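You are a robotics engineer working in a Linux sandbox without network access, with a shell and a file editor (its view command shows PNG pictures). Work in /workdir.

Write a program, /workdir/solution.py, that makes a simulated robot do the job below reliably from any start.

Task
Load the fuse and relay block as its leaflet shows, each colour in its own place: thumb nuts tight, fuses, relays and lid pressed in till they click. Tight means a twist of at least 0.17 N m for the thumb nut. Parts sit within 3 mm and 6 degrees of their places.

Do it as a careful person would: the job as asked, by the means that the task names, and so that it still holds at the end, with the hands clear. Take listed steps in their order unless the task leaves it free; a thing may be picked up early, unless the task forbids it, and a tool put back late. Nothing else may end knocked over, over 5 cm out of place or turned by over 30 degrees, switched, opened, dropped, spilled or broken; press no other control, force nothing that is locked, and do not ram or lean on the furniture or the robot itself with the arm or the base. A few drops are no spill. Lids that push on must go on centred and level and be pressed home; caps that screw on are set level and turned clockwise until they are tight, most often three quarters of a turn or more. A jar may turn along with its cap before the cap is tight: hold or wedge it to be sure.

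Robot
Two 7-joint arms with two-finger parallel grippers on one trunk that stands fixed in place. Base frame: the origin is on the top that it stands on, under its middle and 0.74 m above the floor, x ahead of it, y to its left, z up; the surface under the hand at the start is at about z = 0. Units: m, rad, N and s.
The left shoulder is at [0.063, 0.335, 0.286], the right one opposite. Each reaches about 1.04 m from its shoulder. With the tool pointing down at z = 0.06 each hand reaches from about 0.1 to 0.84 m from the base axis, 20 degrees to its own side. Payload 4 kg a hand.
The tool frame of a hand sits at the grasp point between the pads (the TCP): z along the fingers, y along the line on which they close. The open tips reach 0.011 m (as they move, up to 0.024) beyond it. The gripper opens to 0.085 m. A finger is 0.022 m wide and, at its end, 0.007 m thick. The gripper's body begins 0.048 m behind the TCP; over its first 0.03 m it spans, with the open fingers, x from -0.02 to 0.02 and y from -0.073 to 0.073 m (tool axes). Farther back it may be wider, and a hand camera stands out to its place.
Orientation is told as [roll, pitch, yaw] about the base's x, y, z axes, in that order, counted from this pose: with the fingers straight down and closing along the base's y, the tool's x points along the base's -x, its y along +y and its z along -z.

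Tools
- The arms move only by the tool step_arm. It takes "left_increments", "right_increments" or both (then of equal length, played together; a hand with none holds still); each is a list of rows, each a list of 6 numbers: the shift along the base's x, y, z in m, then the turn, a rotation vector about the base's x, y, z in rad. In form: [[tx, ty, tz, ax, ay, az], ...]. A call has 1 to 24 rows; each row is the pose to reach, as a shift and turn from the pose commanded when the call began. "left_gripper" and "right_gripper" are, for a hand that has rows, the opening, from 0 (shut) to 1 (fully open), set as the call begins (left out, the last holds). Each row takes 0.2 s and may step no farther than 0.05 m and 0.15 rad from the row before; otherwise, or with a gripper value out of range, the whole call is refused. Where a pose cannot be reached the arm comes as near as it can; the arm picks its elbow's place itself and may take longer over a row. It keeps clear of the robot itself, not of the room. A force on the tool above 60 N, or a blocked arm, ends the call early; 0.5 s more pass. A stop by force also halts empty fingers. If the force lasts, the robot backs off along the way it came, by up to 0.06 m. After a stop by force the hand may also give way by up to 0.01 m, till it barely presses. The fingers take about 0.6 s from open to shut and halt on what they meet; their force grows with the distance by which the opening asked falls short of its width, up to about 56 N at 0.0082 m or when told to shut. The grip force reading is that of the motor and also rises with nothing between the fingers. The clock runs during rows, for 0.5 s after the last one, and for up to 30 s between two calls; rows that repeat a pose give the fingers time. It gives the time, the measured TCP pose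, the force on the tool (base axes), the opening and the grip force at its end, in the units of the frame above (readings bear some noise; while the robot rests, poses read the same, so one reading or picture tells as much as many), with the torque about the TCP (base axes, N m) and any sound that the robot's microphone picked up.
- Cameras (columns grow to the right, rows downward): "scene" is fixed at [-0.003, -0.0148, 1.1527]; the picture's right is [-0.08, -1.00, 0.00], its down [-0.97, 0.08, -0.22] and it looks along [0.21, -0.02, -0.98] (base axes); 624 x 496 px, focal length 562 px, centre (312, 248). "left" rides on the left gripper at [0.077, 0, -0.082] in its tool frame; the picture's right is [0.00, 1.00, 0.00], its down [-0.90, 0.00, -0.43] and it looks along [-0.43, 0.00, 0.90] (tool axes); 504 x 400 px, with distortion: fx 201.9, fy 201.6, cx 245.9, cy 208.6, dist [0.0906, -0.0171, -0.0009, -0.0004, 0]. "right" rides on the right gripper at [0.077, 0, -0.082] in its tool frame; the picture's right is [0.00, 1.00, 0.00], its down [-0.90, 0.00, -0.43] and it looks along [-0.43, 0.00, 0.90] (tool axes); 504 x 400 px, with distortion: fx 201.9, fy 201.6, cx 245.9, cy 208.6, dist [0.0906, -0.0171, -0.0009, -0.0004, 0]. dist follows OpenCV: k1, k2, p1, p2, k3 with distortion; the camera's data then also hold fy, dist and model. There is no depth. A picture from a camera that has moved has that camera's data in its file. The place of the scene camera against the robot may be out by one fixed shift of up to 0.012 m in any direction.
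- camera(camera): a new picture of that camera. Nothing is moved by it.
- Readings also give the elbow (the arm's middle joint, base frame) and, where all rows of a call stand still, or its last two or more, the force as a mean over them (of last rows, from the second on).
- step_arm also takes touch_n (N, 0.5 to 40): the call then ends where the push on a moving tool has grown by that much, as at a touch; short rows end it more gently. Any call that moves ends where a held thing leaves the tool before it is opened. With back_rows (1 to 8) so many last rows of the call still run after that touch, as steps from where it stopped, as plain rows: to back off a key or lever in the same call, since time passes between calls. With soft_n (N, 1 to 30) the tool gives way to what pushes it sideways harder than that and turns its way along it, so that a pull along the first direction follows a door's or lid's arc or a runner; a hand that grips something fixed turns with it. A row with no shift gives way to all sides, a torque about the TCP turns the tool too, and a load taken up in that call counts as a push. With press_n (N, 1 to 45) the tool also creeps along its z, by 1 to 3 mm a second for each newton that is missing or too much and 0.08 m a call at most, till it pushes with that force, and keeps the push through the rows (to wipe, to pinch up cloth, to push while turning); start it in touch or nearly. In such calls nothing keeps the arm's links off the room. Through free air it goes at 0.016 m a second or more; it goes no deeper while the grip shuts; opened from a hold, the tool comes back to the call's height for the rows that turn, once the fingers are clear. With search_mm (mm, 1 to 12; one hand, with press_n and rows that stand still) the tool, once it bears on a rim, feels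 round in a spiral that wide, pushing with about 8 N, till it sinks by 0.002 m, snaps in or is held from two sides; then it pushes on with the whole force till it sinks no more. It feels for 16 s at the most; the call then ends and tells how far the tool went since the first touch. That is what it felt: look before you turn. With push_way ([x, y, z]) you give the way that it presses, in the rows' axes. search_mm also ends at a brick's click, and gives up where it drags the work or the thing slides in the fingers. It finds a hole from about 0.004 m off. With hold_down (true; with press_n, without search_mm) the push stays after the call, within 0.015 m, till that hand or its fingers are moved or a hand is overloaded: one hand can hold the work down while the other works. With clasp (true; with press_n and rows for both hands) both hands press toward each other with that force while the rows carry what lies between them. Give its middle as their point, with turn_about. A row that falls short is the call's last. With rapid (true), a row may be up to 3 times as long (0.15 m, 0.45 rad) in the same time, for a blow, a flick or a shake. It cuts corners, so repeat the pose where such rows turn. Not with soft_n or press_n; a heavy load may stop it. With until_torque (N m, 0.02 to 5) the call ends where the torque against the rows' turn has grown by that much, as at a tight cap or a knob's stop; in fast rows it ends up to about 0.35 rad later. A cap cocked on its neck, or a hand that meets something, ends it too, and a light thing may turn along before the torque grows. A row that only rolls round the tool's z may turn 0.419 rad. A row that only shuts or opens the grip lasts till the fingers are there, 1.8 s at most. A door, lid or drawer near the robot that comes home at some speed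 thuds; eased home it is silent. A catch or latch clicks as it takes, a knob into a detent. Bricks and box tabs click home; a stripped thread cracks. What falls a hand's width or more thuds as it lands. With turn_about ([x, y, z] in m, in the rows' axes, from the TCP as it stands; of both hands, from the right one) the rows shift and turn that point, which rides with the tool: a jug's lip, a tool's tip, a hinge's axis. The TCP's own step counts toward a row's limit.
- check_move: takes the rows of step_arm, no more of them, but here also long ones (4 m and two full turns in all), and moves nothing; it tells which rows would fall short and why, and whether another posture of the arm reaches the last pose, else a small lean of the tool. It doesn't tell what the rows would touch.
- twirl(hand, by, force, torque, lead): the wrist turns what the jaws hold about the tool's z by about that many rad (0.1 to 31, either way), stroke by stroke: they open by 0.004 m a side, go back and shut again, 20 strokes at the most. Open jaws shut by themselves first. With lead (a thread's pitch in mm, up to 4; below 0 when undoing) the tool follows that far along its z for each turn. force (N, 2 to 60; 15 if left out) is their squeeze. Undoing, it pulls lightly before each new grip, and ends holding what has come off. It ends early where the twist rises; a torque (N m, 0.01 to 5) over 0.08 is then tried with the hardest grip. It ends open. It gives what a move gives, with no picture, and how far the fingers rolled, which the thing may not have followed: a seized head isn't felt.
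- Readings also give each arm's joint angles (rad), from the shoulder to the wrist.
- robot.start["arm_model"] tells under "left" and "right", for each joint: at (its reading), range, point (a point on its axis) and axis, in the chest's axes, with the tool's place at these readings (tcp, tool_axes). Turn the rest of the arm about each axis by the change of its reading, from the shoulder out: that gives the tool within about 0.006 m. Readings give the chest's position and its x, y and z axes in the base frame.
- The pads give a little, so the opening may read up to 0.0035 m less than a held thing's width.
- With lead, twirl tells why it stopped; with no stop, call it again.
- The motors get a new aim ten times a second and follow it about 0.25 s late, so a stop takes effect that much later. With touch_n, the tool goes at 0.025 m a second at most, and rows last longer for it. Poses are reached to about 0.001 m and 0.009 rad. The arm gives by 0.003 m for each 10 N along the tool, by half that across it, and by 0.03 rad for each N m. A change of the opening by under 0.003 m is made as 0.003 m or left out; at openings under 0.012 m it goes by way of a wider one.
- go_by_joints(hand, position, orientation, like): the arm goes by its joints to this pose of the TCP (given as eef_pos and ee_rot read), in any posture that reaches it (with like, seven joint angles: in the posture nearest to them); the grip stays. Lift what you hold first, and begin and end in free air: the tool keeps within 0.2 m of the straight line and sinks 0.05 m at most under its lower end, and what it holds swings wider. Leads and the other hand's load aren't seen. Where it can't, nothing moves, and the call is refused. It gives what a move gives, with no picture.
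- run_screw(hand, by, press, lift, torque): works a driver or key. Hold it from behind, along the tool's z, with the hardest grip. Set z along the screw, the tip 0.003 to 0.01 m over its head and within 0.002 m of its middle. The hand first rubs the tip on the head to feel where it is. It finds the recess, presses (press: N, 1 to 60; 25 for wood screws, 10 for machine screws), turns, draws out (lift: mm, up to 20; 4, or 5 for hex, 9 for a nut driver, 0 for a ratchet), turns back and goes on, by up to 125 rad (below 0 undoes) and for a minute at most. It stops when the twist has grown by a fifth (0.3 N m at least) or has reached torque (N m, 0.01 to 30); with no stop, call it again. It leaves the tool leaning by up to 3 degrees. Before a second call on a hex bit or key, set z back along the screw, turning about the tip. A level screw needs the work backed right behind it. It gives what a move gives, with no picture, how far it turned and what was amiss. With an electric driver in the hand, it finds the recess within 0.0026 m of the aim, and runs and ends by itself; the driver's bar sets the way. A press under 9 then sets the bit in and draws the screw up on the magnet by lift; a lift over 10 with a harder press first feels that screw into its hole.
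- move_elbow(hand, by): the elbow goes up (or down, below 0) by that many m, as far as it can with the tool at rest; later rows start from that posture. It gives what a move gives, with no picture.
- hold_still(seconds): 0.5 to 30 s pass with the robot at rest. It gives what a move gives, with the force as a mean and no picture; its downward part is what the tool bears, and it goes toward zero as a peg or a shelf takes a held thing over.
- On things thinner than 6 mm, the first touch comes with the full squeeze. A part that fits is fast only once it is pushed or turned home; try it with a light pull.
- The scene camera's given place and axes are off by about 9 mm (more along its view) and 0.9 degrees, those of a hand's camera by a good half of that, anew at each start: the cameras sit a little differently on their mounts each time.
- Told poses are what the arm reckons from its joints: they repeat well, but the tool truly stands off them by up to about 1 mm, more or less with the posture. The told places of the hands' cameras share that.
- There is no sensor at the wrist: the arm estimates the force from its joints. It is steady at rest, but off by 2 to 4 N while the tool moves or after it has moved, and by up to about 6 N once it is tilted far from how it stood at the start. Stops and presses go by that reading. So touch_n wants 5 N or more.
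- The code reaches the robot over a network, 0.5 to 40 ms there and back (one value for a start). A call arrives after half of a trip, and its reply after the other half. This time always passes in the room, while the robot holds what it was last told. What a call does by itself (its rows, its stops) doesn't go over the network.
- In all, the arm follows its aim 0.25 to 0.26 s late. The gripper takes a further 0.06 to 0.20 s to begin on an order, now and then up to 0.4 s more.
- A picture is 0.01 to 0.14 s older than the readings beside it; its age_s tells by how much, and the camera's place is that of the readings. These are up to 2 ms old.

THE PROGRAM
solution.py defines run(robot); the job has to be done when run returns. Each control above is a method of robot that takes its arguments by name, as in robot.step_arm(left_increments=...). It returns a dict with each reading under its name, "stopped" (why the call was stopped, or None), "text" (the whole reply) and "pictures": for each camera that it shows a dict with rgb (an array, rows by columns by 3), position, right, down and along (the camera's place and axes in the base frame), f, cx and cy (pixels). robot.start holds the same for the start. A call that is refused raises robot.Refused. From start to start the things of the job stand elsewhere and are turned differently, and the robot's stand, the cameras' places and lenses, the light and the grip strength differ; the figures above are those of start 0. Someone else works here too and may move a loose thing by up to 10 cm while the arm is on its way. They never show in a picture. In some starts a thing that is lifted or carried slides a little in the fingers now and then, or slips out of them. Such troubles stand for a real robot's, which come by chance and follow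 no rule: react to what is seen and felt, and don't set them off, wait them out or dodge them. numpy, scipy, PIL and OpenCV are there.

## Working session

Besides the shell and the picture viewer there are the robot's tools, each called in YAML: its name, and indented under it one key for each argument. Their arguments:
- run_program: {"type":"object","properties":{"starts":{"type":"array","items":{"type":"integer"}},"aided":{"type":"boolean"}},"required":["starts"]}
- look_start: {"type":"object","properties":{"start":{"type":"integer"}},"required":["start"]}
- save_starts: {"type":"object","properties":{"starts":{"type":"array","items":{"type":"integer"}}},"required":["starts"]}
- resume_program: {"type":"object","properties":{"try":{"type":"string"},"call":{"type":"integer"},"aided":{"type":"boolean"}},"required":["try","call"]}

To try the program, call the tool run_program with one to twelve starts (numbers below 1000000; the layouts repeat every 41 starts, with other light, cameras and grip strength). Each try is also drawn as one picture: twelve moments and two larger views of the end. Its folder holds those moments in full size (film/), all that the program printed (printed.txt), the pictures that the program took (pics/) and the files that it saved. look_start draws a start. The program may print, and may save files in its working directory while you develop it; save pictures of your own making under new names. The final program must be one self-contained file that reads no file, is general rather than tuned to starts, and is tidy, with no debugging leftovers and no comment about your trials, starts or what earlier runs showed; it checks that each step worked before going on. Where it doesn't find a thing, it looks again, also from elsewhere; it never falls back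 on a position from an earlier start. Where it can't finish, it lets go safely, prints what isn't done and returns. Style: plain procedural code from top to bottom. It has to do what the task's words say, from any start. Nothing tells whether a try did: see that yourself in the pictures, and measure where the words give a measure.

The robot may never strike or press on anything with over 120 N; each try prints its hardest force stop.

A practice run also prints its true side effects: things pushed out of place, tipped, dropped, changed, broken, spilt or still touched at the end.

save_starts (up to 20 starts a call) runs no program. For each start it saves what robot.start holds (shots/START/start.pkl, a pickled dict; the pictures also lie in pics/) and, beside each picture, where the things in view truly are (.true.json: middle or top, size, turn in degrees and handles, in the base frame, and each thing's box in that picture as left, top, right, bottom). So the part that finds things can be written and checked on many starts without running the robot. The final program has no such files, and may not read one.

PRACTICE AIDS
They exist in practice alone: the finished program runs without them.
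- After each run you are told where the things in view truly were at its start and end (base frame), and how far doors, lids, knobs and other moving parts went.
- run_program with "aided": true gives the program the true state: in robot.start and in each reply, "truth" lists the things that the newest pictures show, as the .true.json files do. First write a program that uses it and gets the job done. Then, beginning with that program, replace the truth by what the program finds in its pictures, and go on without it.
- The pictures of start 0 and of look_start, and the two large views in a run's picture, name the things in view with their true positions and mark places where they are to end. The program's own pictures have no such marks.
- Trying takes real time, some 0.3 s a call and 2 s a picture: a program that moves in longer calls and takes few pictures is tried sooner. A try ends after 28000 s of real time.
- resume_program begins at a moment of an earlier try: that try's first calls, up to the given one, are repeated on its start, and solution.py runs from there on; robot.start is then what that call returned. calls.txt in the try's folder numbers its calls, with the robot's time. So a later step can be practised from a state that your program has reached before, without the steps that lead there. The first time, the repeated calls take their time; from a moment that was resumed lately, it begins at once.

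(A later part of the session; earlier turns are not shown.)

```bash
cd /workdir; cat src/40_camera.py src/45_block.py src/50_shapes.py
```

```text
# ---------------------------------------------------------------- cameras

def view_of(name, picture):
    """A picture with all that is needed to use it later."""
    left, _, right = np.linalg.svd(np.array([picture["right"], picture["down"], picture["along"]]).T)
    view = {"name": name, "rgb": np.asarray(picture["rgb"], np.uint8),
            "told": (np.array(picture["position"], float), left @ right),
            "focal": np.array([picture["f"], picture.get("fy", picture["f"])]),
            "centre": np.array([picture["cx"], picture["cy"]]),
            "dist": np.array(picture.get("dist", np.zeros(5)), float)}
    if name in HANDS:
        view.update(tool=tool_pose(name), opening=opening(name))
    return view


def snap(robot, name):
    return view_of(name, robot.camera(camera=name)["pictures"][name])


def eye(view, correction=None):
    """The camera's true pose."""
    correction = mount.get(view["name"], np.zeros(6)) if correction is None else correction
    return chain(view["told"], (correction[:3], turn(correction[3:])))


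def project(view, points, pose=None):
    pose = pose or eye(view)
    local = (points - pose[0]) @ pose[1]
    flat = local[..., :2] / np.maximum(local[..., 2:], 0.005)
    k1, k2, p1, p2, k3 = view["dist"]
    x, y = np.clip(flat[..., 0], -2, 2), np.clip(flat[..., 1], -2, 2)
    r2 = np.minimum(x * x + y * y, 3.0)
    bent = flat * (1 + r2 * (k1 + r2 * (k2 + r2 * k3)))[..., None]
    bent += np.stack([2 * p1 * x * y + p2 * (r2 + 2 * x * x), p1 * (r2 + 2 * y * y) + 2 * p2 * x * y], -1)
    return bent * view["focal"] + view["centre"]


def sight_lines(view, pixels):
    flat = (np.asarray(pixels, float) - view["centre"]) / view["focal"]
    flat = cv2.undistortPoints(flat.reshape(-1, 1, 2), np.eye(3), view["dist"]).reshape(flat.shape)
    return np.concatenate([flat, np.ones_like(flat[..., :1])], -1) @ eye(view)[1].T


def at_height(view, pixels, height):
    lines, origin = sight_lines(view, pixels), eye(view)[0]
    return origin + lines * ((height - origin[2]) / np.minimum(lines[..., 2], -1e-3))[..., None]


def sample(image, pixels, how=cv2.INTER_LINEAR):
    """The image at these pixels, 0 outside it."""
    grid = np.clip(pixels, -9, 9999).astype(np.float32).reshape(-1, pixels.shape[-2], 2)
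    pieces = [cv2.remap(image, grid[k:k + 30000], None, how) for k in range(0, len(grid), 30000)]
    return np.concatenate(pieces).reshape(pixels.shape[:-1] + image.shape[2:])


def plane(pose, half_x, half_y, cell):
    """A grid of points on a pose's xy plane; rows run along its x, columns along its y."""
    xs, ys = (np.arange(-round(half / cell), round(half / cell) + 1) * cell for half in (half_x, half_y))
    return pose[0] + xs[:, None, None] * pose[1][:, 0] + ys[None, :, None] * pose[1][:, 1]


def paint(view, mask, points, value=1):
    """Fills the outline of these points in a mask."""
    pixels = np.clip(project(view, points), -2000, 2000)
    cv2.fillConvexPoly(mask, cv2.convexHull((pixels * 16).astype(np.int32)), value, shift=4)


def unhidden(view):
    """The pixels that the camera's own hand leaves free."""
    if "free" not in view:
        view["free"] = np.ones(view["rgb"].shape[:2], np.uint8)
        if view["name"] in HANDS:
            half, tip = view["opening"] / 2, tip_reach(view["opening"])
            pad = [(x, half + out, tip - back) for x in (-0.0112, 0.0112)
                   for out, back in ((0, 0), (0.008, 0), (0, 0.04), (0.014, 0.04))]
            link = [(x, y, z) for x in (-0.02, 0.02) for y, z in
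                    ((half, tip - 0.04), (half + 0.032, tip - 0.044), (0.075, -0.06), (0.004 + half / 4, -0.06))]
            palm = [(x, y, z) for x in (-0.02, 0.014) for y in (-0.035, 0.035) for z in (-0.05, -0.07)]
            for piece, side in itertools.product((pad, link, palm), (-1, 1)):
                paint(view, view["free"], place(view["tool"], np.array(piece) * [1, side, 1]), 0)
    return view["free"]


def looking_at(target, distance, bearing, elevation, spin=0.0, above_middle=0.3):
    """Tool poses from which the hand's camera sees the target clear of the fingers. The camera stands
    off the target toward the bearing, upright unless it is spun about its line of sight."""
    slant = np.arcsin(0.43) - above_middle
    line = np.array([-np.sin(slant), 0, np.cos(slant)])
    rotation = (about_z(np.asarray(bearing) + np.pi)
                @ turn(np.multiply.outer(np.asarray(elevation) - np.pi / 2 + slant, Y))
                @ TOOL_DOWN @ turn(np.multiply.outer(spin, line)))
    reach = np.einsum("...ij,...j->...i", rotation, CAMERA_IN_TOOL + np.multiply.outer(distance, line))
    return target - reach, rotation


def sight_blockers(without=None, kinds=("lid", "rack")):
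    feet = [(shoulder[hand] * [1, 1, 0], np.eye(3), np.array([0.048, 0.048, 0.35])) for hand in HANDS]
    large = [a_box for part in parts if part["kind"] in kinds and part["pose"]
             and part is not without for a_box in part_boxes(part)]
    return feet + POST + large + [a_box for group in fixtures.values() for a_box in group]


def sight_quality(poses, points):
    """How well a hand's camera sees each point from each tool pose: 1 from straight above at 0.2 m."""
    position, rotation = chain(poses, (CAMERA_IN_TOOL, CAMERA_AXES))
    local = (points - position[:, None]) @ rotation
    across, down = np.abs(local[..., 0]) / np.abs(local[..., 2]), local[..., 1] / np.abs(local[..., 2])
    seen = (local[..., 2] > 0) & (down > -0.78) & (((across < 0.95) & (down < 0.08)) | ((across < 0.2) & (down < 0.45)))
    for a_box in sight_blockers():
        seen &= ~crosses(position[:, None], points, a_box)
    return seen * 0.2 * (position[:, None, 2] - points[:, 2]) / length(local) ** 2


def free_for_looking(hand, poses):
    usable = strain(hand, poses) < 1.0
    if usable.any():
        usable[usable] = clearance(hand, pick_out(poses, usable), hand_balls(FULL_OPENING), obstacles()) > 0.02
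    return pick_out(poses, usable)


def survey(robot, middle, half, enough):
    """Pictures of the top within a rectangle, from places chosen to show all of it, most of it twice."""
    points = plane((middle * [1, 1, 0] + 0.01 * Z, np.eye(3)), *half, 0.03).reshape(-1, 3)
    x, y, bearing, elevation, spin = combinations(
        *(middle[k] + np.linspace(-1, 1, 4 + 3 * k) * max(half[k] - 0.05, 0.05) for k in (0, 1)),
        np.radians(np.arange(0, 360, 45)), np.radians([65, 85]), [0, np.pi])
    candidates = looking_at(np.stack([x, y, 0 * x], 1), 0.33, bearing + RANDOM.uniform(-0.4, 0.4), elevation, spin)
    poses = {hand: free_for_looking(hand, candidates) for hand in HANDS}
    quality = {hand: np.minimum(sight_quality(poses[hand], points), 0.45) for hand in HANDS}
    wanted, chosen, views = np.ones(len(points)), {hand: [] for hand in HANDS}, []
    for _ in range(16):
        gains = {hand: quality[hand] @ wanted / (1 + strain(hand, poses[hand])) for hand in HANDS if len(quality[hand])}
        hand = max(gains, key=lambda name: gains[name].max())
        if gains[hand].max() < enough * len(points):
            break
        chosen[hand].append(int(gains[hand].argmax()))
        wanted *= 1 - 1.7 * quality[hand][chosen[hand][-1]]
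        quality[hand][gap_between(poses[hand], pick_out(poses[hand], chosen[hand][-1]))[0] < 0.08] = 0
    for hand in HANDS:
        for k in sorted(chosen[hand], key=lambda k: arm_terms(hand, poses[hand])[k, 0]):
            if travel(robot, hand, pick_out(poses[hand], k), FULL_OPENING):
                views.append(snap(robot, hand))
        park(robot, hand)
    return views
# ---------------------------------------------------------------- the block, and calibration on it

def flat_pose(x, y, yaw):
    return np.array([x, y, 0.0]), about_z(yaw)


def deck_drawing(cell, yaw):
    """The block from above, light with dark pockets, and the mask of its deck."""
    points = plane(flat_pose(0, 0, -yaw), 0.142, 0.142, cell / 2)
    x, y = points[..., 0], points[..., 1]
    drawing = np.ones(x.shape, np.float32)
    for px, py, half_x, half_y in POCKETS + [(*np.mean(STUDS, 0), 0.0125, 0.038)]:
        drawing[(abs(x - px) < half_x) & (abs(y - py) < half_y)] = 0
    deck = (abs(x) < DECK_HALF[0]) & (abs(y) < DECK_HALF[1])
    return cv2.blur(drawing, (3, 3))[::2, ::2], deck[::2, ::2].astype(np.float32)


def match_deck(view, pose, reach, cell, yaws):
    """Where the deck fits best within reach of the pose: (fit, position, yaw from the pose's)."""
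    points = plane(shifted(pose, POCKET_RIM_Z * Z), reach[0] + 0.142, reach[1] + 0.142, cell)
    pixels = project(view, points)
    seen = sample(unhidden(view).astype(np.float32), pixels)
    light = sample(view["rgb"].min(2).astype(np.float32), pixels)
    light = (light - cv2.blur(light * seen, (25, 25)) / (cv2.blur(seen, (25, 25)) + 1e-3)) * seen
    best = (0, pose[0], 0)
    for yaw in yaws:
        drawing, deck = deck_drawing(cell, yaw)
        drawing = (drawing - cv2.blur(drawing * deck, (25, 25)) / (cv2.blur(deck, (25, 25)) + 1e-3)) * deck
        energy = cv2.matchTemplate(light * light, deck, cv2.TM_CCORR) + 50 * deck.sum()
        fit = cv2.matchTemplate(light, drawing, cv2.TM_CCORR) / np.sqrt(energy * (drawing ** 2).sum())
        row, column = np.unravel_index(fit.argmax(), fit.shape)
        if fit.max() > best[0]:
            best = (fit.max(), points[row + len(deck) // 2, column + len(deck) // 2] - POCKET_RIM_Z * Z, yaw)
    return best


def find_block(views):
    found = [match_deck(view, flat_pose(0.35, 0, 0), (0.25, 0.45), 0.003, np.radians(np.arange(-180, 180, 6)))
             + (view["name"] in HANDS,) for view in views]
    fit, position, yaw, _ = max(found, key=lambda entry: entry[0] + 0.1 * entry[3])
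    return (position, about_z(yaw)) if fit > 0.5 else None


def pocket_rims():
    """Points on the pockets' rims, and the ways that lead from them out onto the deck."""
    points, ways = [], []
    for x, y, half_x, half_y in POCKETS:
        for side in (-1, 1):
            for share in np.linspace(-0.7, 0.7, 2 if half_y < 0.01 else 5):
                points.append((x + side * half_x, y + share * half_y, POCKET_RIM_Z))
                ways.append(side * X)
            for share in np.linspace(-0.7, 0.7, 5):
                points.append((x + share * half_x, y + side * half_y, POCKET_RIM_Z))
                ways.append(side * Y)
    return np.array(points), np.array(ways)


def find_edges(view, image, points, ways, reach):
    """Looks along each way for the steepest rise of the image near its point, which lies on a level edge.
    Gives the pixels found, the edges' normals and the image's values before and after the rise."""
    pixels = project(view, points)
    along = unit(project(view, points + 1e-4 * np.cross(ways, Z)) - pixels)
    normals = along[:, ::-1] * [1, -1]
    normals *= np.sign(((project(view, points + 1e-4 * ways) - pixels) * normals).sum(1))[:, None]
    steps = np.arange(-reach - 1.25, reach + 1.3, 0.25)
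    values = sample(image, pixels[:, None] + steps[:, None] * normals[:, None], cv2.INTER_CUBIC)
    rise = values[:, 8:] - values[:, :-8]
    each, k = np.arange(len(points)), rise[:, 1:-1].argmax(1) + 1
    before, at, after = rise[each, k - 1], rise[each, k], rise[each, k + 1]
    fraction = np.clip((before - after) / np.minimum(2 * (before - 2 * at + after), -1e-6), -1, 1)
    found = pixels + (steps[k + 4] + fraction / 4)[:, None] * normals
    return found, normals, values[each, k], values[each, k + 8]


def rim_measures(view, pose, reach):
    """The pockets' rims as the view shows them: (points in the block's frame, pixels, normals)."""
    points, ways = pocket_rims()
    world, outward = place(pose, points), ways @ pose[1].T
    pixels, normals, dark, light = find_edges(view, view["rgb"][..., 2].astype(np.float32), world, outward, reach)
    toward = unit(eye(view)[0] - world)
    free = sample(cv2.erode(unhidden(view), np.ones((9, 9)), borderValue=0), pixels, cv2.INTER_NEAREST)
    good = (dark < 0.75 * light) & (light - dark > 15) & (free > 0) & ((toward * outward).sum(1) < 0.75 * toward[:, 2])
    return points[good], pixels[good], normals[good]


def rim_misfit(view, measures, pose, camera=None):
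    return ((project(view, place(pose, measures[0]), camera) - measures[1]) * measures[2]).sum(1)


def moved(pose, change):
    return pose[0] + change[..., :3], turn(change[..., 3:]) @ pose[1]


def measure_block(view, pose):
    """Locks on to the pockets in one view. Gives their measures, or None if they don't fit."""
    fit, position, yaw = max((match_deck(view, shifted(pose, height * Z), (0.04, 0.04), 0.001, np.radians(np.arange(-4, 5, 2)))
                              for height in np.arange(-5, 6) * 0.005), key=lambda match: match[0])
    pose = position, about_z(yaw) @ pose[1]
    for reach in (4, 3, 2, 1.5):
        measures = rim_measures(view, pose, reach)
        if fit < 0.35 or len(measures[0]) < 60:
            return None
        result = least_squares(lambda change: rim_misfit(view, measures, moved(pose, change)), np.zeros(6),
                               loss="soft_l1", f_scale=0.3, x_scale=1e-3)
        pose = moved(pose, result.x)
    return measures if np.median(np.abs(result.fun)) < 0.4 else None


def fit_mount(hand, sights, guess):
    """Finds the camera's mounting and the block's pose that explain all views of the pockets."""
    def misfit(x):
        return np.concatenate([rim_misfit(view, measures, flat_pose(*x[:3]), eye(view, x[3:]))
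                               for view, measures in sights])

    start = np.r_[guess[0][:2], turn_of(guess[1])[2], np.zeros(6)]
    result = least_squares(misfit, start, loss="soft_l1", f_scale=0.3, x_scale=1e-3)
    block[hand], mount[hand] = flat_pose(*result.x[:3]), result.x[3:]
    bare = place(block[hand], np.array([(x, -0.008, DECK_Z) for x in np.linspace(-0.06, 0.06, 25)]))
    deck = np.median([np.median(sample(view["rgb"], project(view, bare)), 0) for view, _ in sights], 0)
    white[hand] = 150 / deck
    for view, _ in sights:
        view.pop("free", None)
    return np.median(np.abs(result.fun)) < 0.6


def set_block_boxes(pose):
    fixtures["block"] = [box(pose, (0, 0, 0), (0.081, 0.121, 0.037)), box(pose, (0, 0, 0), (*DECK_HALF, DECK_Z)),
                         box(pose, (0, 0, 0), (0.012, 0.141, 0.007)),
                         box(pose, (*np.mean(STUDS, 0), 0), (0.0125, 0.038, PLINTH_Z)),
                         box(pose, (0, 0, 0), (0.004, 0.135, 0.01))]


def calibrate(robot, hand, guess):
    """Looks at the block from ways as different as can be reached, and fits the camera to it."""
    circle = np.radians(np.arange(0, 360, 30))
    bearings, spins = combinations(circle, circle)
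    poses = looking_at(guess[0] + DECK_Z * Z, 0.21, bearings, np.radians(60), spins)
    usable = (strain(hand, poses) < 1.2) & (clearance(hand, poses, hand_balls(FULL_OPENING), obstacles()) > 0.03)
    chosen = []
    while usable.any() and len(chosen) < 14:
        apart = sum(-1 / (0.1 + length(turn_of(poses[1] @ poses[1][k].T))) ** 2
                    - 0.1 / (0.1 + length(poses[1][:, 2] - poses[1][k, 2])) ** 2 for k in chosen)
        chosen.append(int(np.argmax(np.where(usable, apart - 0.3 * strain(hand, poses), -np.inf))))
        usable[chosen[-1]] = False
    twists, sights = arm_terms(hand, poses)[:, 5], []
    way = -np.sign(arm_terms(hand, tool_pose(hand))[5]) or 1
    for k in sorted(chosen[:8], key=lambda k: way * twists[k]) + chosen[8:]:
        if travel(robot, hand, pick_out(poses, k), FULL_OPENING):
            view = snap(robot, hand)
            measures = measure_block(view, guess)
            sights += [(view, measures)] if measures else []
        if len(sights) >= 8 and fit_mount(hand, sights, guess):
            return [view for view, _ in sights]
    return []
# ---------------------------------------------------------------- shapes and colours

def mesh(pieces):
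    """Upright prisms as corners, edges, and the signs with which the edges run round the faces."""
    points, edges, faces = [], [], []
    for middle, half, sides in pieces:
        k = np.arange(sides)
        angles = (k + 0.5) * 2 * np.pi / sides
        ring = np.stack([np.cos(angles), np.sin(angles), 0 * k], 1) / (np.cos(np.pi / 4) if sides == 4 else 0.99)
        low, high = len(points) + k, len(points) + sides + k
        edges += [*zip(low, np.roll(low, -1)), *zip(high, np.roll(high, -1)), *zip(low, high)]
        points += [*((ring - Z) * half + middle), *((ring + Z) * half + middle)]
        one = np.eye(sides)
        faces.append(np.block([[one, -one, np.roll(one, 1, 1) - one], [np.repeat(np.eye(3)[:2], sides, 1)]]))
    return np.array(points) / 1000, np.array(edges), block_diag(*faces)


def part_boxes(part):
    return [box(part["pose"], np.divide(middle, 1000), np.divide(half, 1000))
            for layer in SHAPES[part["kind"]] for middle, half, _ in layer[1]]


@functools.cache
def meshes(kind):
    return [mesh(pieces) for _, pieces in SHAPES[kind]]


@functools.cache
def part_outline(kind):
    """Points along the edges of a kind of thing."""
    return np.concatenate([np.linspace(points[a], points[b], int(length(points[a] - points[b]) / 0.02) + 1, False)
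                           for points, edges, _ in meshes(kind) for a, b in edges])


def resting(kind, x, y, rotation, support=0.0):
    """The poses in which a thing, so turned, lies on a level support."""
    lowest = (part_outline(kind) @ rotation[..., 2, :, None])[..., 0].min(-1)
    return np.stack(np.broadcast_arrays(x, y, support - lowest), -1), rotation


def ramp(value, none, full):
    return np.clip((value - none) / (full - none), 0, 1)


def tints(rgb):
    """Hue in degrees, saturation and brightness."""
    a, b = rgb[..., 0] - (rgb[..., 1] + rgb[..., 2]) / 2, (rgb[..., 1] - rgb[..., 2]) * 0.866
    light = (rgb[..., 0] + rgb[..., 1] + rgb[..., 2]) / 3
    return np.degrees(np.arctan2(b, a)), np.hypot(a, b) / (light + 0.05), light


def of_hue(colour, hue):
    middle, spread, _ = HUES[colour]
    return ramp(np.abs((hue - middle + 180) % 360 - 180), 2 * spread, spread)


def share_of(colour, rgb):
    """How far each pixel of an evenly lit picture has this colour, from 0 to 1."""
    hue, saturation, light = tints(rgb)
    green = rgb[..., 1] - (rgb[..., 0] + rgb[..., 2]) / 2
    if colour in HUES:
        return of_hue(colour, hue) * ramp(saturation * np.maximum(light, 1), 0.2 if colour == "green" else 0.1, HUES[colour][2])
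    if colour == "mat":
        return ramp(np.abs(hue - 128), 55, 35) * ramp(green / (light + 0.05), 0.04, 0.08) * ramp(saturation, 0.4, 0.28)
    dull = ramp(saturation * np.minimum(light, 1), 0.25, 0.12)
    if colour == "black":
        return dull * ramp(green, 0.11, 0.02) * ramp(light, 1.7, 1.3)
    if colour == "dark":
        return ramp(light, 0.85, 0.6)
    if colour == "steel":
        return dull * ramp(green / (light + 0.05), 0.11, 0.03) * ramp(light, 0.5, 0.8)
    if colour == "grey":
        return dull * ramp(green / (light + 0.05), 0.13, 0.075)
    warm = ramp(np.abs(hue - (45 if colour == "brass" else 25)), 40, 22) * ramp(saturation, 0.1, 0.4)
    wood = (colour == "brass") * ramp(np.abs(hue - 32), 11, 7) * ramp(np.abs(saturation - 0.42), 0.25, 0.17)
    return np.maximum(warm, ramp(light, 1.35, 1.7)) * (1 - wood)


def glare(rgb):
    """How far each pixel is bleached, so that it tells nothing of a colour."""
    _, saturation, light = tints(rgb)
    return ramp(light, 1.15, 1.35) * ramp(saturation, 0.35, 0.2)


def evenly_lit(view):
    """The picture with its colour cast and shadows taken out: the mat has a brightness of 1."""
    if "even" not in view:
        rgb = view["rgb"] * (white[view["name"]] / 117).astype(np.float32)
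        small = cv2.resize(rgb, None, fx=0.25, fy=0.25, interpolation=cv2.INTER_AREA)
        mat = share_of("mat", small)
        light = ((cv2.GaussianBlur(small.mean(2) * mat, (0, 0), 7) + 0.0085)
                 / (cv2.GaussianBlur(mat, (0, 0), 7) + 0.01))
        view["even"] = rgb / cv2.resize(light, rgb.shape[1::-1])[..., None]
    return view["even"]
```

```bash
cd /workdir; cat src/55_fit.py src/60_leaflet.py
```

```text
# ---------------------------------------------------------------- finding things

def sight_of(view, points, blockers):
    """The colours that a view shows at these points, and whether they are in plain sight."""
    position, rotation = eye(view)
    pixels = project(view, points)
    plain = sample(unhidden(view), pixels, cv2.INTER_NEAREST) * ((points - position) @ rotation[:, 2] > 0.01)
    low = np.minimum(points.reshape(-1, 3).min(0), position)
    high = np.maximum(points.reshape(-1, 3).max(0), position)
    for a_box in blockers:
        span = np.abs(a_box[1]) @ a_box[2]
        if (a_box[0] + span > low).all() and (a_box[0] - span < high).all():
            plain[plain > 0] = ~crosses(position, points[plain > 0], a_box)
    return sample(evenly_lit(view), pixels), plain.astype(np.float32)


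def on_to_the_top(view, points):
    """Where the sight lines through these points end."""
    origin = eye(view)[0]
    return origin + (points - origin) * (origin[2] / np.maximum(origin[2] - points[..., 2:], 0.01))


def in_line_with(view, points, boxes):
    """Where the sight lines through these points meet one of the boxes, before or behind them."""
    origin, ends = eye(view)[0], on_to_the_top(view, points)
    return np.any([crosses(origin, ends, (*a_box[:2], a_box[2] + 0.002)) for a_box in boxes], 0)


def grey_behind(view, points, rgb, part=None):
    """Where a grey pixel may just as well belong to the block, the robot, the leaflet or the lid."""
    origin = eye(view)[0]
    on_deck = place(invert(block[view["name"]]), origin + (on_to_the_top(view, points) - origin) * (1 - DECK_Z / origin[2]))
    x, y = on_deck[..., 0], on_deck[..., 1]
    on_light = (np.abs(x) < DECK_HALF[0] - 0.003) & (np.abs(y) < DECK_HALF[1] - 0.003) & (rgb.mean(-1) < 0.75)
    for px, py, half_x, half_y in POCKETS + [(*np.mean(STUDS, 0), 0.016, 0.042)]:
        on_light &= (np.abs(x - px) > half_x + 0.002) | (np.abs(y - py) > half_y + 0.002)
    return ~on_light & in_line_with(view, points, sight_blockers(part, ("lid",)))


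def sharpness(view, points):
    """1 for a point seen from straight above at 0.2 m, less from farther off or aslant."""
    toward = eye(view)[0] - points
    return 0.2 * toward[..., 2] / (toward * toward).sum(-1)


def overlay(views, points, colours):
    """For each colour, its share at these points as all the views show it together."""
    sums, total = dict.fromkeys(colours, np.zeros(points.shape[:-1], np.float32)), 1e-3
    for view in views:
        rgb, plain = sight_of(view, points, sight_blockers())
        weight = plain * np.clip(sharpness(view, points), 0, 0.7).astype(np.float32) ** 3
        weight *= 1 - 0.9 * glare(rgb)
        total = total + weight
        for colour in colours:
            share = share_of(colour, rgb) * weight
            if colour in ("black", "grey"):
                share[share > 0] *= ~grey_behind(view, points[share > 0], rgb[share > 0])
            sums[colour] = sums[colour] + share
    return {colour: sums[colour] / total for colour in colours}


def best_views(views, points, count, blockers):
    """The views that show these points best, from ways that differ."""
    middle = points.mean(0)
    scores = np.array([sight_of(view, points, blockers)[1].mean() ** 2 * min(sharpness(view, middle), 1.2) for view in views])
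    ways, chosen = unit(np.array([eye(view)[0] for view in views]) - middle), []
    while len(chosen) < count and scores.max() > 0.01:
        chosen.append(views[scores.argmax()])
        scores *= ramp(length(ways - ways[scores.argmax()]), 0, 0.7)
    return chosen


def scorer(part, views, screen, half, blockers, support=0.0):
    """Makes a function that tells, for poses of a thing, how much of the right colour less how much of
    the wrong colour its outline holds, and the outline's area. Both are reckoned on a screen near it."""
    cell, sheets = half / 70, []
    points = plane(screen, half, half, cell)
    twins = [part_boxes(other)[0] for other in others_near(part, screen[0], np.inf) if other["colour"] == part["colour"]]
    for view in views:
        rgb, plain = sight_of(view, points, blockers)
        shares = [share_of(layer[0] or part["colour"], rgb) for layer in SHAPES[part["kind"]]]
        maps = [(share - 0.5) * plain for share in shares]
        maps[1:] = [0.7 * layer * (1 - shares[0] * (layer < 0)) for layer in maps[1:]]
        if part["colour"] in ("black", "grey"):
            maps[0] *= ~((maps[0] > 0) & grey_behind(view, points, rgb, part))
        if part["colour"] in HUES:
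            hue, saturation, _ = tints(rgb)
            pale = 0.4 * of_hue(part["colour"], hue) * ramp(saturation, 0.04, 0.09) - 0.1
            maps[0] += glare(rgb) * np.maximum(pale * plain - maps[0], 0)
        if part["kind"] == "thumb nut":
            maps[0] += shares[1] * np.maximum(0.25 * plain - maps[0], 0)
        if part["kind"] == "fuse":
            maps[1] *= ~((maps[1] > 0) & grey_behind(view, points, rgb, part))
        maps[0] *= ~((maps[0] > 0) & in_line_with(view, points, twins))
        sums = [(np.cumsum(layer, 1) - layer / 2).astype(np.float32) for layer in maps]
        toward = (eye(view)[0] - screen[0]) @ screen[1]
        sheets.append((toward, sums, min(abs(toward[2]) / (toward @ toward), 7)))
    along = (np.arange(8 if half < 0.1 else 24)[:, None] + 0.5) / (8 if half < 0.1 else 24)

    def score(poses):
        right = area = 0
        for layer, (corner_points, edges, faces) in enumerate(meshes(part["kind"])):
            world = place(poses, corner_points)
            world[..., 2] = np.maximum(world[..., 2], support)
            local = (world - screen[0]) @ screen[1]
            for origin, sums, weight in sheets:
                flat = origin[:2] + (local[..., :2] - origin[:2]) * origin[2] / (origin[2] - local[..., 2:])
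                flat = np.clip(flat[..., ::-1] / cell + 70, 0, 140).astype(np.float32)
                start, way = flat[:, edges[:, 0]], flat[:, edges[:, 1]] - flat[:, edges[:, 0]]
                pixels = (start[:, :, None] + along.astype(np.float32) * way[:, :, None]).reshape(len(flat), -1, 2)
                inside = (sample(sums[layer], pixels).reshape(len(flat), len(edges), -1).mean(2) * way[..., 1]) @ faces.T
                sizes = ((start[..., 0] + way[..., 0] / 2) * way[..., 1]) @ faces.T
                right = right + weight * (inside * np.sign(sizes)).sum(1)
                area = area + weight * np.abs(sizes).sum(1) * (0.35 if layer else 0.5)
        scale = cell ** 2 / sum(sheet[2] for sheet in sheets)
        return right * scale, area * scale

    return score


def improve(score, poses, spread, keep=(8, 4, 2, 1), settle=None):
    """Climbs from the best of the poses by ever smaller random changes. The spread is a matrix whose
    rows are the changes allowed, each a shift and a turn. Gives the best pose, its score and its fill."""
    settle = settle or (lambda tried: tried)
    weights, poses = np.log(8.5 / np.arange(1, 9)), settle(poses)
    for stage, count in enumerate(keep):
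        poses = pick_out(poses, np.argsort(-score(poses)[0])[:count])
        count = len(poses[0])
        for size in 0.78 ** np.arange(3 * stage, 3 * stage + (3 if count > 1 else 5)):
            changes = RANDOM.normal(size=(count, 16, len(spread))) @ spread * size
            changes = np.concatenate([changes, -changes], 1)
            tried = moved((np.repeat(poses[0], 32, 0), np.repeat(poses[1], 32, 0)), changes.reshape(-1, 6))
            best = np.argsort(-score(settle(tried))[0].reshape(count, 32))[:, :8]
            poses = settle(moved(poses, weights @ changes[np.arange(count)[:, None], best] / weights.sum()))
    right, area = score(poses)
    return pick_out(poses, 0), right[0], right[0] / max(area[0], 1e-9)


def support_at(position):
    """The height of what lies under a place: the top, a rack, the lid or the block."""
    boxes = fixtures["block"][1::2] + [part_boxes(part)[0] for part in parts if part["kind"] in ("rack", "lid") and part["pose"]]
    return max([0] + [middle[2] + half[2] for middle, rotation, half in boxes
                      if (np.abs((position - middle) @ rotation) < half)[:2].all()])


def others_near(part, position, reach):
    return [other for other in parts if other is not part and other["pose"] and 0.012 < length(other["pose"][0] - position) < reach]


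def neighbours(part, position):
    return sight_blockers(part) + [part_boxes(other)[0] for other in others_near(part, position, 0.07)]


def spread_for(kind):
    size = length(part_outline(kind)).max()
    return size, np.diag([0.002 + size / 50] * 3 + [0.003 / size + 0.02] * 3)


def may_lean(part, pose):
    outline = place(pose, part_outline(part["kind"]))
    return any(box_distance(outline, a_box).min() < 0.004 for a_box in sight_blockers(part) + obstacles(part))


def fit_thing(part, views, position, reach=0.004):
    """The pose of a thing near a position: (pose, score, fill). It lies in its usual way, unless it fits
    clearly better on another side, standing in a slot or leaning on a neighbour."""
    kind = part["kind"]
    size, spread = spread_for(kind)
    support = support_at(position) if size < 0.1 else 0
    position = np.r_[position[:2], max(position[2], support + 0.009)]
    blockers = neighbours(part, position)
    views = best_views(views, position + corners(size * np.array([0.6, 0.6, 0.1])), 4, blockers)
    if not views:
        return None, 0, 0
    score = scorer(part, views, (position, np.eye(3)), 1.5 * size + 0.022 + reach, blockers, support)

    def resting_at(level):
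        return lambda poses: resting(kind, poses[0][:, 0], poses[0][:, 1], poses[1], level)

    def lying_on(sides, level):
        dx, dy, yaw, side = combinations([-reach, 0, reach], [-reach, 0, reach], np.arange(24) * np.pi / 12, range(len(sides)))
        poses = position + np.stack([dx, dy, 0 * dx], 1), about_z(yaw) @ sides[side]
        return improve(score, poses, spread[[0, 1, 5]], settle=resting_at(level))

    fits = [(1.0, lying_on(SIDES[kind][:1], support))]
    if size < 0.1 and fits[0][1][2] > (-0.15 if part.get("dropped") else 0.1):
        fits.append((0.95 if part.get("dropped") else 0.86, lying_on(SIDES[kind][1:], support)))
        if support or may_lean(part, fits[0][1][0]):
            starts = joined(*[moved(fit[0], RANDOM.normal(size=(150, 6)) @ spread * 2) for _, fit in fits])
            fits.append((0.86, improve(score, starts, spread[[0, 1, 3, 4, 5]], settle=resting_at(support))))
        if support and kind in PLUGS:
            fits.append((1.0, lying_on(UPRIGHT[None], support - PIN_LENGTH)))
        if support == DECK_Z and kind in PLUGS:
            fits.append((0.95, lying_on(UPSIDE_DOWN[None], POCKET_FLOOR_Z)))
    pose, right, fill = max(fits, key=lambda entry: entry[0] * entry[1][1])[1]
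    if size < 0.1:
        around = score((pose[0] + about_z(np.arange(8) * np.pi / 4) @ X * 0.026, np.repeat([pose[1]], 8, 0)))
        blend = max(np.sort(around[0] / np.maximum(around[1], 1e-9))[-3], 0)
        right, fill = right * (1 - blend), fill - blend
    return pose, right, fill


def refit(part, view, guess):
    """A thing's pose by a single close view, with its tilt as guessed. Gives the pose and its fill."""
    size, spread = spread_for(part["kind"])
    position, rotation = guess
    spread = spread[[0, 1] if part["kind"] == "thumb nut" and abs(rotation[2, 2]) > 0.95 else [0, 1, 5]]
    score = scorer(part, [view], (position, np.eye(3)), 1.5 * size + 0.02, neighbours(part, position),
                   support_at(position) if size < 0.1 else 0)
    starts = moved(guess, RANDOM.normal(size=(60, len(spread))) @ spread)
    return improve(score, starts, spread * 0.6, (3, 2, 1, 1))[::2]


def peaks(share, points, size, count):
    """The patches of this size in a map that stand out most from their surroundings: (strength, middle)."""
    cells = int(size / length(points[0, 1] - points[0, 0])) | 1
    full = cv2.GaussianBlur(cv2.blur(share, (cells, cells)) - cv2.blur(share, (4 * cells + 1,) * 2), (0, 0), cells / 6)
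    full, found = full * on_top(points), []
    while len(found) < count and full.max() > 0.12:
        row, column = np.unravel_index(full.argmax(), full.shape)
        found.append((full.max(), points[row, column]))
        cv2.circle(full, (int(column), int(row)), int(1.3 * cells), 0, -1)
    return found


def on_top(points, margin=0.015):
    local = place(invert(block["left"]), points)
    return (np.abs(local[..., 0] - 0.025) < 0.395 - margin) & (np.abs(local[..., 1]) < 0.6 - margin)


def search(wanted, views, middle, half, heights=(0.009, 0.02)):
    """Gives poses to those of the wanted things that the views show within a rectangle.
    Where two kinds share a colour, a patch of it goes to the kind that fits it better."""
    sorts = sorted({(part["kind"], part["colour"]) for part in parts for other in wanted if part["colour"] == other["colour"]})
    grids = [plane((middle * [1, 1, 0] + height * Z, np.eye(3)), *half, 0.003) for height in heights]
    maps, found = [overlay(views, points, {colour for _, colour in sorts}) for points in grids], []
    for kind, colour in sorts:
        size = 0.8 * np.sort(np.ptp(meshes(kind)[0][0], axis=0))[1]
        alike = [part for part in parts if part["colour"] == colour]
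        spots = [peak for points, shares in zip(grids, maps) for peak in peaks(shares[colour], points, size, len(alike) + 1)]
        taken = [part["pose"][0] for part in alike if part["pose"]]
        for _, spot in sorted(spots, key=lambda peak: -peak[0]):
            if all(length(spot - other) > size for other in taken):
                taken.append(spot)
                stand_in = {"kind": kind, "colour": colour, "dropped": any(part.get("dropped") for part in alike)}
                found.append((*fit_thing(stand_in, views, spot), kind, colour))
    taken = [part["pose"][0] for part in parts if part["pose"]]
    for pose, _, fill, kind, colour in sorted(found, key=lambda entry: -entry[1]):
        if fill > 0.3 and all(length(pose[0] - other) > 0.017 for other in taken):
            taken.append(pose[0])
            for part in [p for p in wanted if (p["kind"], p["colour"], p["pose"]) == (kind, colour, None)][:1]:
                part["pose"] = pose


def lid_by_handle(part, views, near):
    """The pose of a lid that may lie tilted, as its dark handle tells it; None if no handle with a lid round it is seen."""
    grids = [plane((near * [1, 1, 0] + height * Z, np.eye(3)), 0.18, 0.18, 0.003) for height in np.arange(0.06, 0.15, 0.02)]
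    spots = [peak for points in grids for peak in peaks(overlay(views, points, ["dark"])["dark"], points, 0.015, 3)]
    yaw, along = combinations(np.arange(12) * np.pi / 12, [-0.02, 0, 0.02])
    found = [(0, None)]
    for _, spot in sorted(spots, key=lambda peak: -peak[0])[:12]:
        score = scorer({"kind": "handle", "colour": "dark"}, views, (spot, np.eye(3)), 0.09, sight_blockers())
        handle, _, fill = improve(score, (spot + along[:, None] * (about_z(yaw) @ Y), about_z(yaw)),
                                  np.diag([0.004, 0.004, 0.006, 0.15, 0.15, 0.1]), (8, 4, 2, 1, 1))
        pose = chain(handle, (-HANDLE_Z * Z, np.eye(3)))
        if fill > 0.2 and pose[1][2, 2] > 0.6 and place(pose, part_outline("lid"))[:, 2].min() > -0.03:
            right, area = scorer(part, views, (pose[0], np.eye(3)), 0.25, sight_blockers())(pick_out(pose, None))
            found += [(fill + right[0] / area[0], pose)] * bool(right[0] > 0.2 * area[0])
    return max(found, key=lambda entry: entry[0])[1]
# ---------------------------------------------------------------- the leaflet

def usual_board(frame):
    slope = turn(-LEAFLET_SLOPE * Y)
    return chain(frame, (0.2 * X + LEAFLET_LENGTH / 2 * slope[:, 0], slope))


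def find_leaflet(views):
    """The pose of the leaflet's board, which leans behind the block; its stand becomes a fixture."""
    fixtures.pop("leaflet", None)
    guess = usual_board(block["left"])
    lower_half = place(guess, np.array([(x, y, 0) for x in (-0.15, -0.1, -0.05) for y in np.linspace(-0.22, 0.22, 7)]))
    chosen = sum([best_views(views, lower_half[lower_half @ Y * side > guess[0][1] * side], 3, sight_blockers())
                  for side in (-1, 1)], [])
    score = scorer({"kind": "leaflet", "colour": "grey"}, chosen, guess, 0.3, sight_blockers())
    spread = np.diag([0.012, 0.012, 0, 0, 0, 0.04])[[0, 1, 5]]
    board = improve(score, moved(guess, RANDOM.normal(size=(200, 3)) @ spread * 2), spread)[0]
    set_leaflet_boxes(board)
    return board


def set_leaflet_boxes(board):
    half = np.array([LEAFLET_LENGTH, LEAFLET_WIDTH]) / 2 + 0.003
    foot = board[0] - LEAFLET_LENGTH / 2 * board[1][:, 0], board[1] @ turn(LEAFLET_SLOPE * Y)
    fixtures["leaflet"] = [box(board, (0, 0, -0.047), (*half, 0.05)), box(foot, (0.11, 0, 0), (0.1, half[1], 0.012))]


def plan_colours(view, board):
    """Finds the leaflet's drawing of the loaded block from above, and reads the colour in each pocket."""
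    cell = 0.0008
    rgb, plain = sight_of(view, plane(board, LEAFLET_LENGTH / 2, LEAFLET_WIDTH / 2, cell), [])
    vivid = np.minimum(tints(rgb)[1], 0.5) * plain
    spots, best = POCKETS + [(*np.mean(STUDS, 0), 0.011, 0.036)], (0.45, None)
    for scale, yaw in itertools.product(np.arange(0.3, 0.56, 0.015), np.radians([-3, -1.5, 0, 1.5, 3])):
        points = plane(flat_pose(0, 0, -yaw), *DECK_HALF, cell / scale)
        patches = [(np.abs(points[..., :2] - spot[:2]) < spot[2:]).all(2) for spot in spots]
        drawing = np.sum(patches, 0, np.float32)
        fit = cv2.matchTemplate(vivid, drawing, cv2.TM_CCOEFF_NORMED)
        fit *= cv2.matchTemplate(1 - plain, np.ones_like(drawing), cv2.TM_CCORR) < 0.5
        row, column = np.unravel_index(fit.argmax(), fit.shape)
        window = slice(row, row + points.shape[0]), slice(column, column + points.shape[1])
        if fit.max() > best[0]:
            best = fit.max(), np.array([np.median(rgb[window][patch], 0) for patch in patches[:-1]])
    if best[1] is None:
        return None
    hue, saturation, _ = tints(best[1])
    colours = []
    for pockets, stock in ((slice(0, 8), FUSE_COLOURS * 2), (slice(8, None), RELAY_COLOURS * 2)):
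        likeness = np.array([ramp(saturation, 0.2, 0.08) if colour == "black" else ramp(saturation, 0.08, 0.2)
                             * ramp(np.abs((hue - HUES[colour][0] + 180) % 360 - 180), 45, 10) for colour in stock]).T[pockets]
        rows, chosen = linear_sum_assignment(-likeness)
        if likeness[rows, chosen].min() < 0.4:
            return None
        colours += [stock[k] for k in chosen]
    return colours


def read_leaflet(robot, board):
    """The colours that the leaflet asks for, pocket by pocket; None if no picture shows them."""
    corner = place(board, np.array([[-0.3 * LEAFLET_LENGTH, -LEAFLET_WIDTH / 3, 0]]))[0]
    facing = np.arctan2(board[1][1, 2], board[1][0, 2])
    for distance in (0.17, 0.21, 0.15, 0.26):
        bearing, elevation, spin = combinations(facing + np.array([0, -0.5, 0.5]), np.radians([62, 50, 40]), [0, np.pi])
        for hand in sorted(HANDS, key=lambda name: length(shoulder[name] - corner)):
            poses = free_for_looking(hand, looking_at(corner, distance, bearing, elevation, spin))
            slant = length(unit(chain(poses, (CAMERA_IN_TOOL, CAMERA_AXES))[0] - corner) - board[1][:, 2])
            for k in np.argsort(slant + strain(hand, poses))[:2]:
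                if reach_out(robot, hand, pick_out(poses, k), FULL_OPENING):
                    colours = plan_colours(snap(robot, hand), board)
                    if colours:
                        return colours
    return None
```

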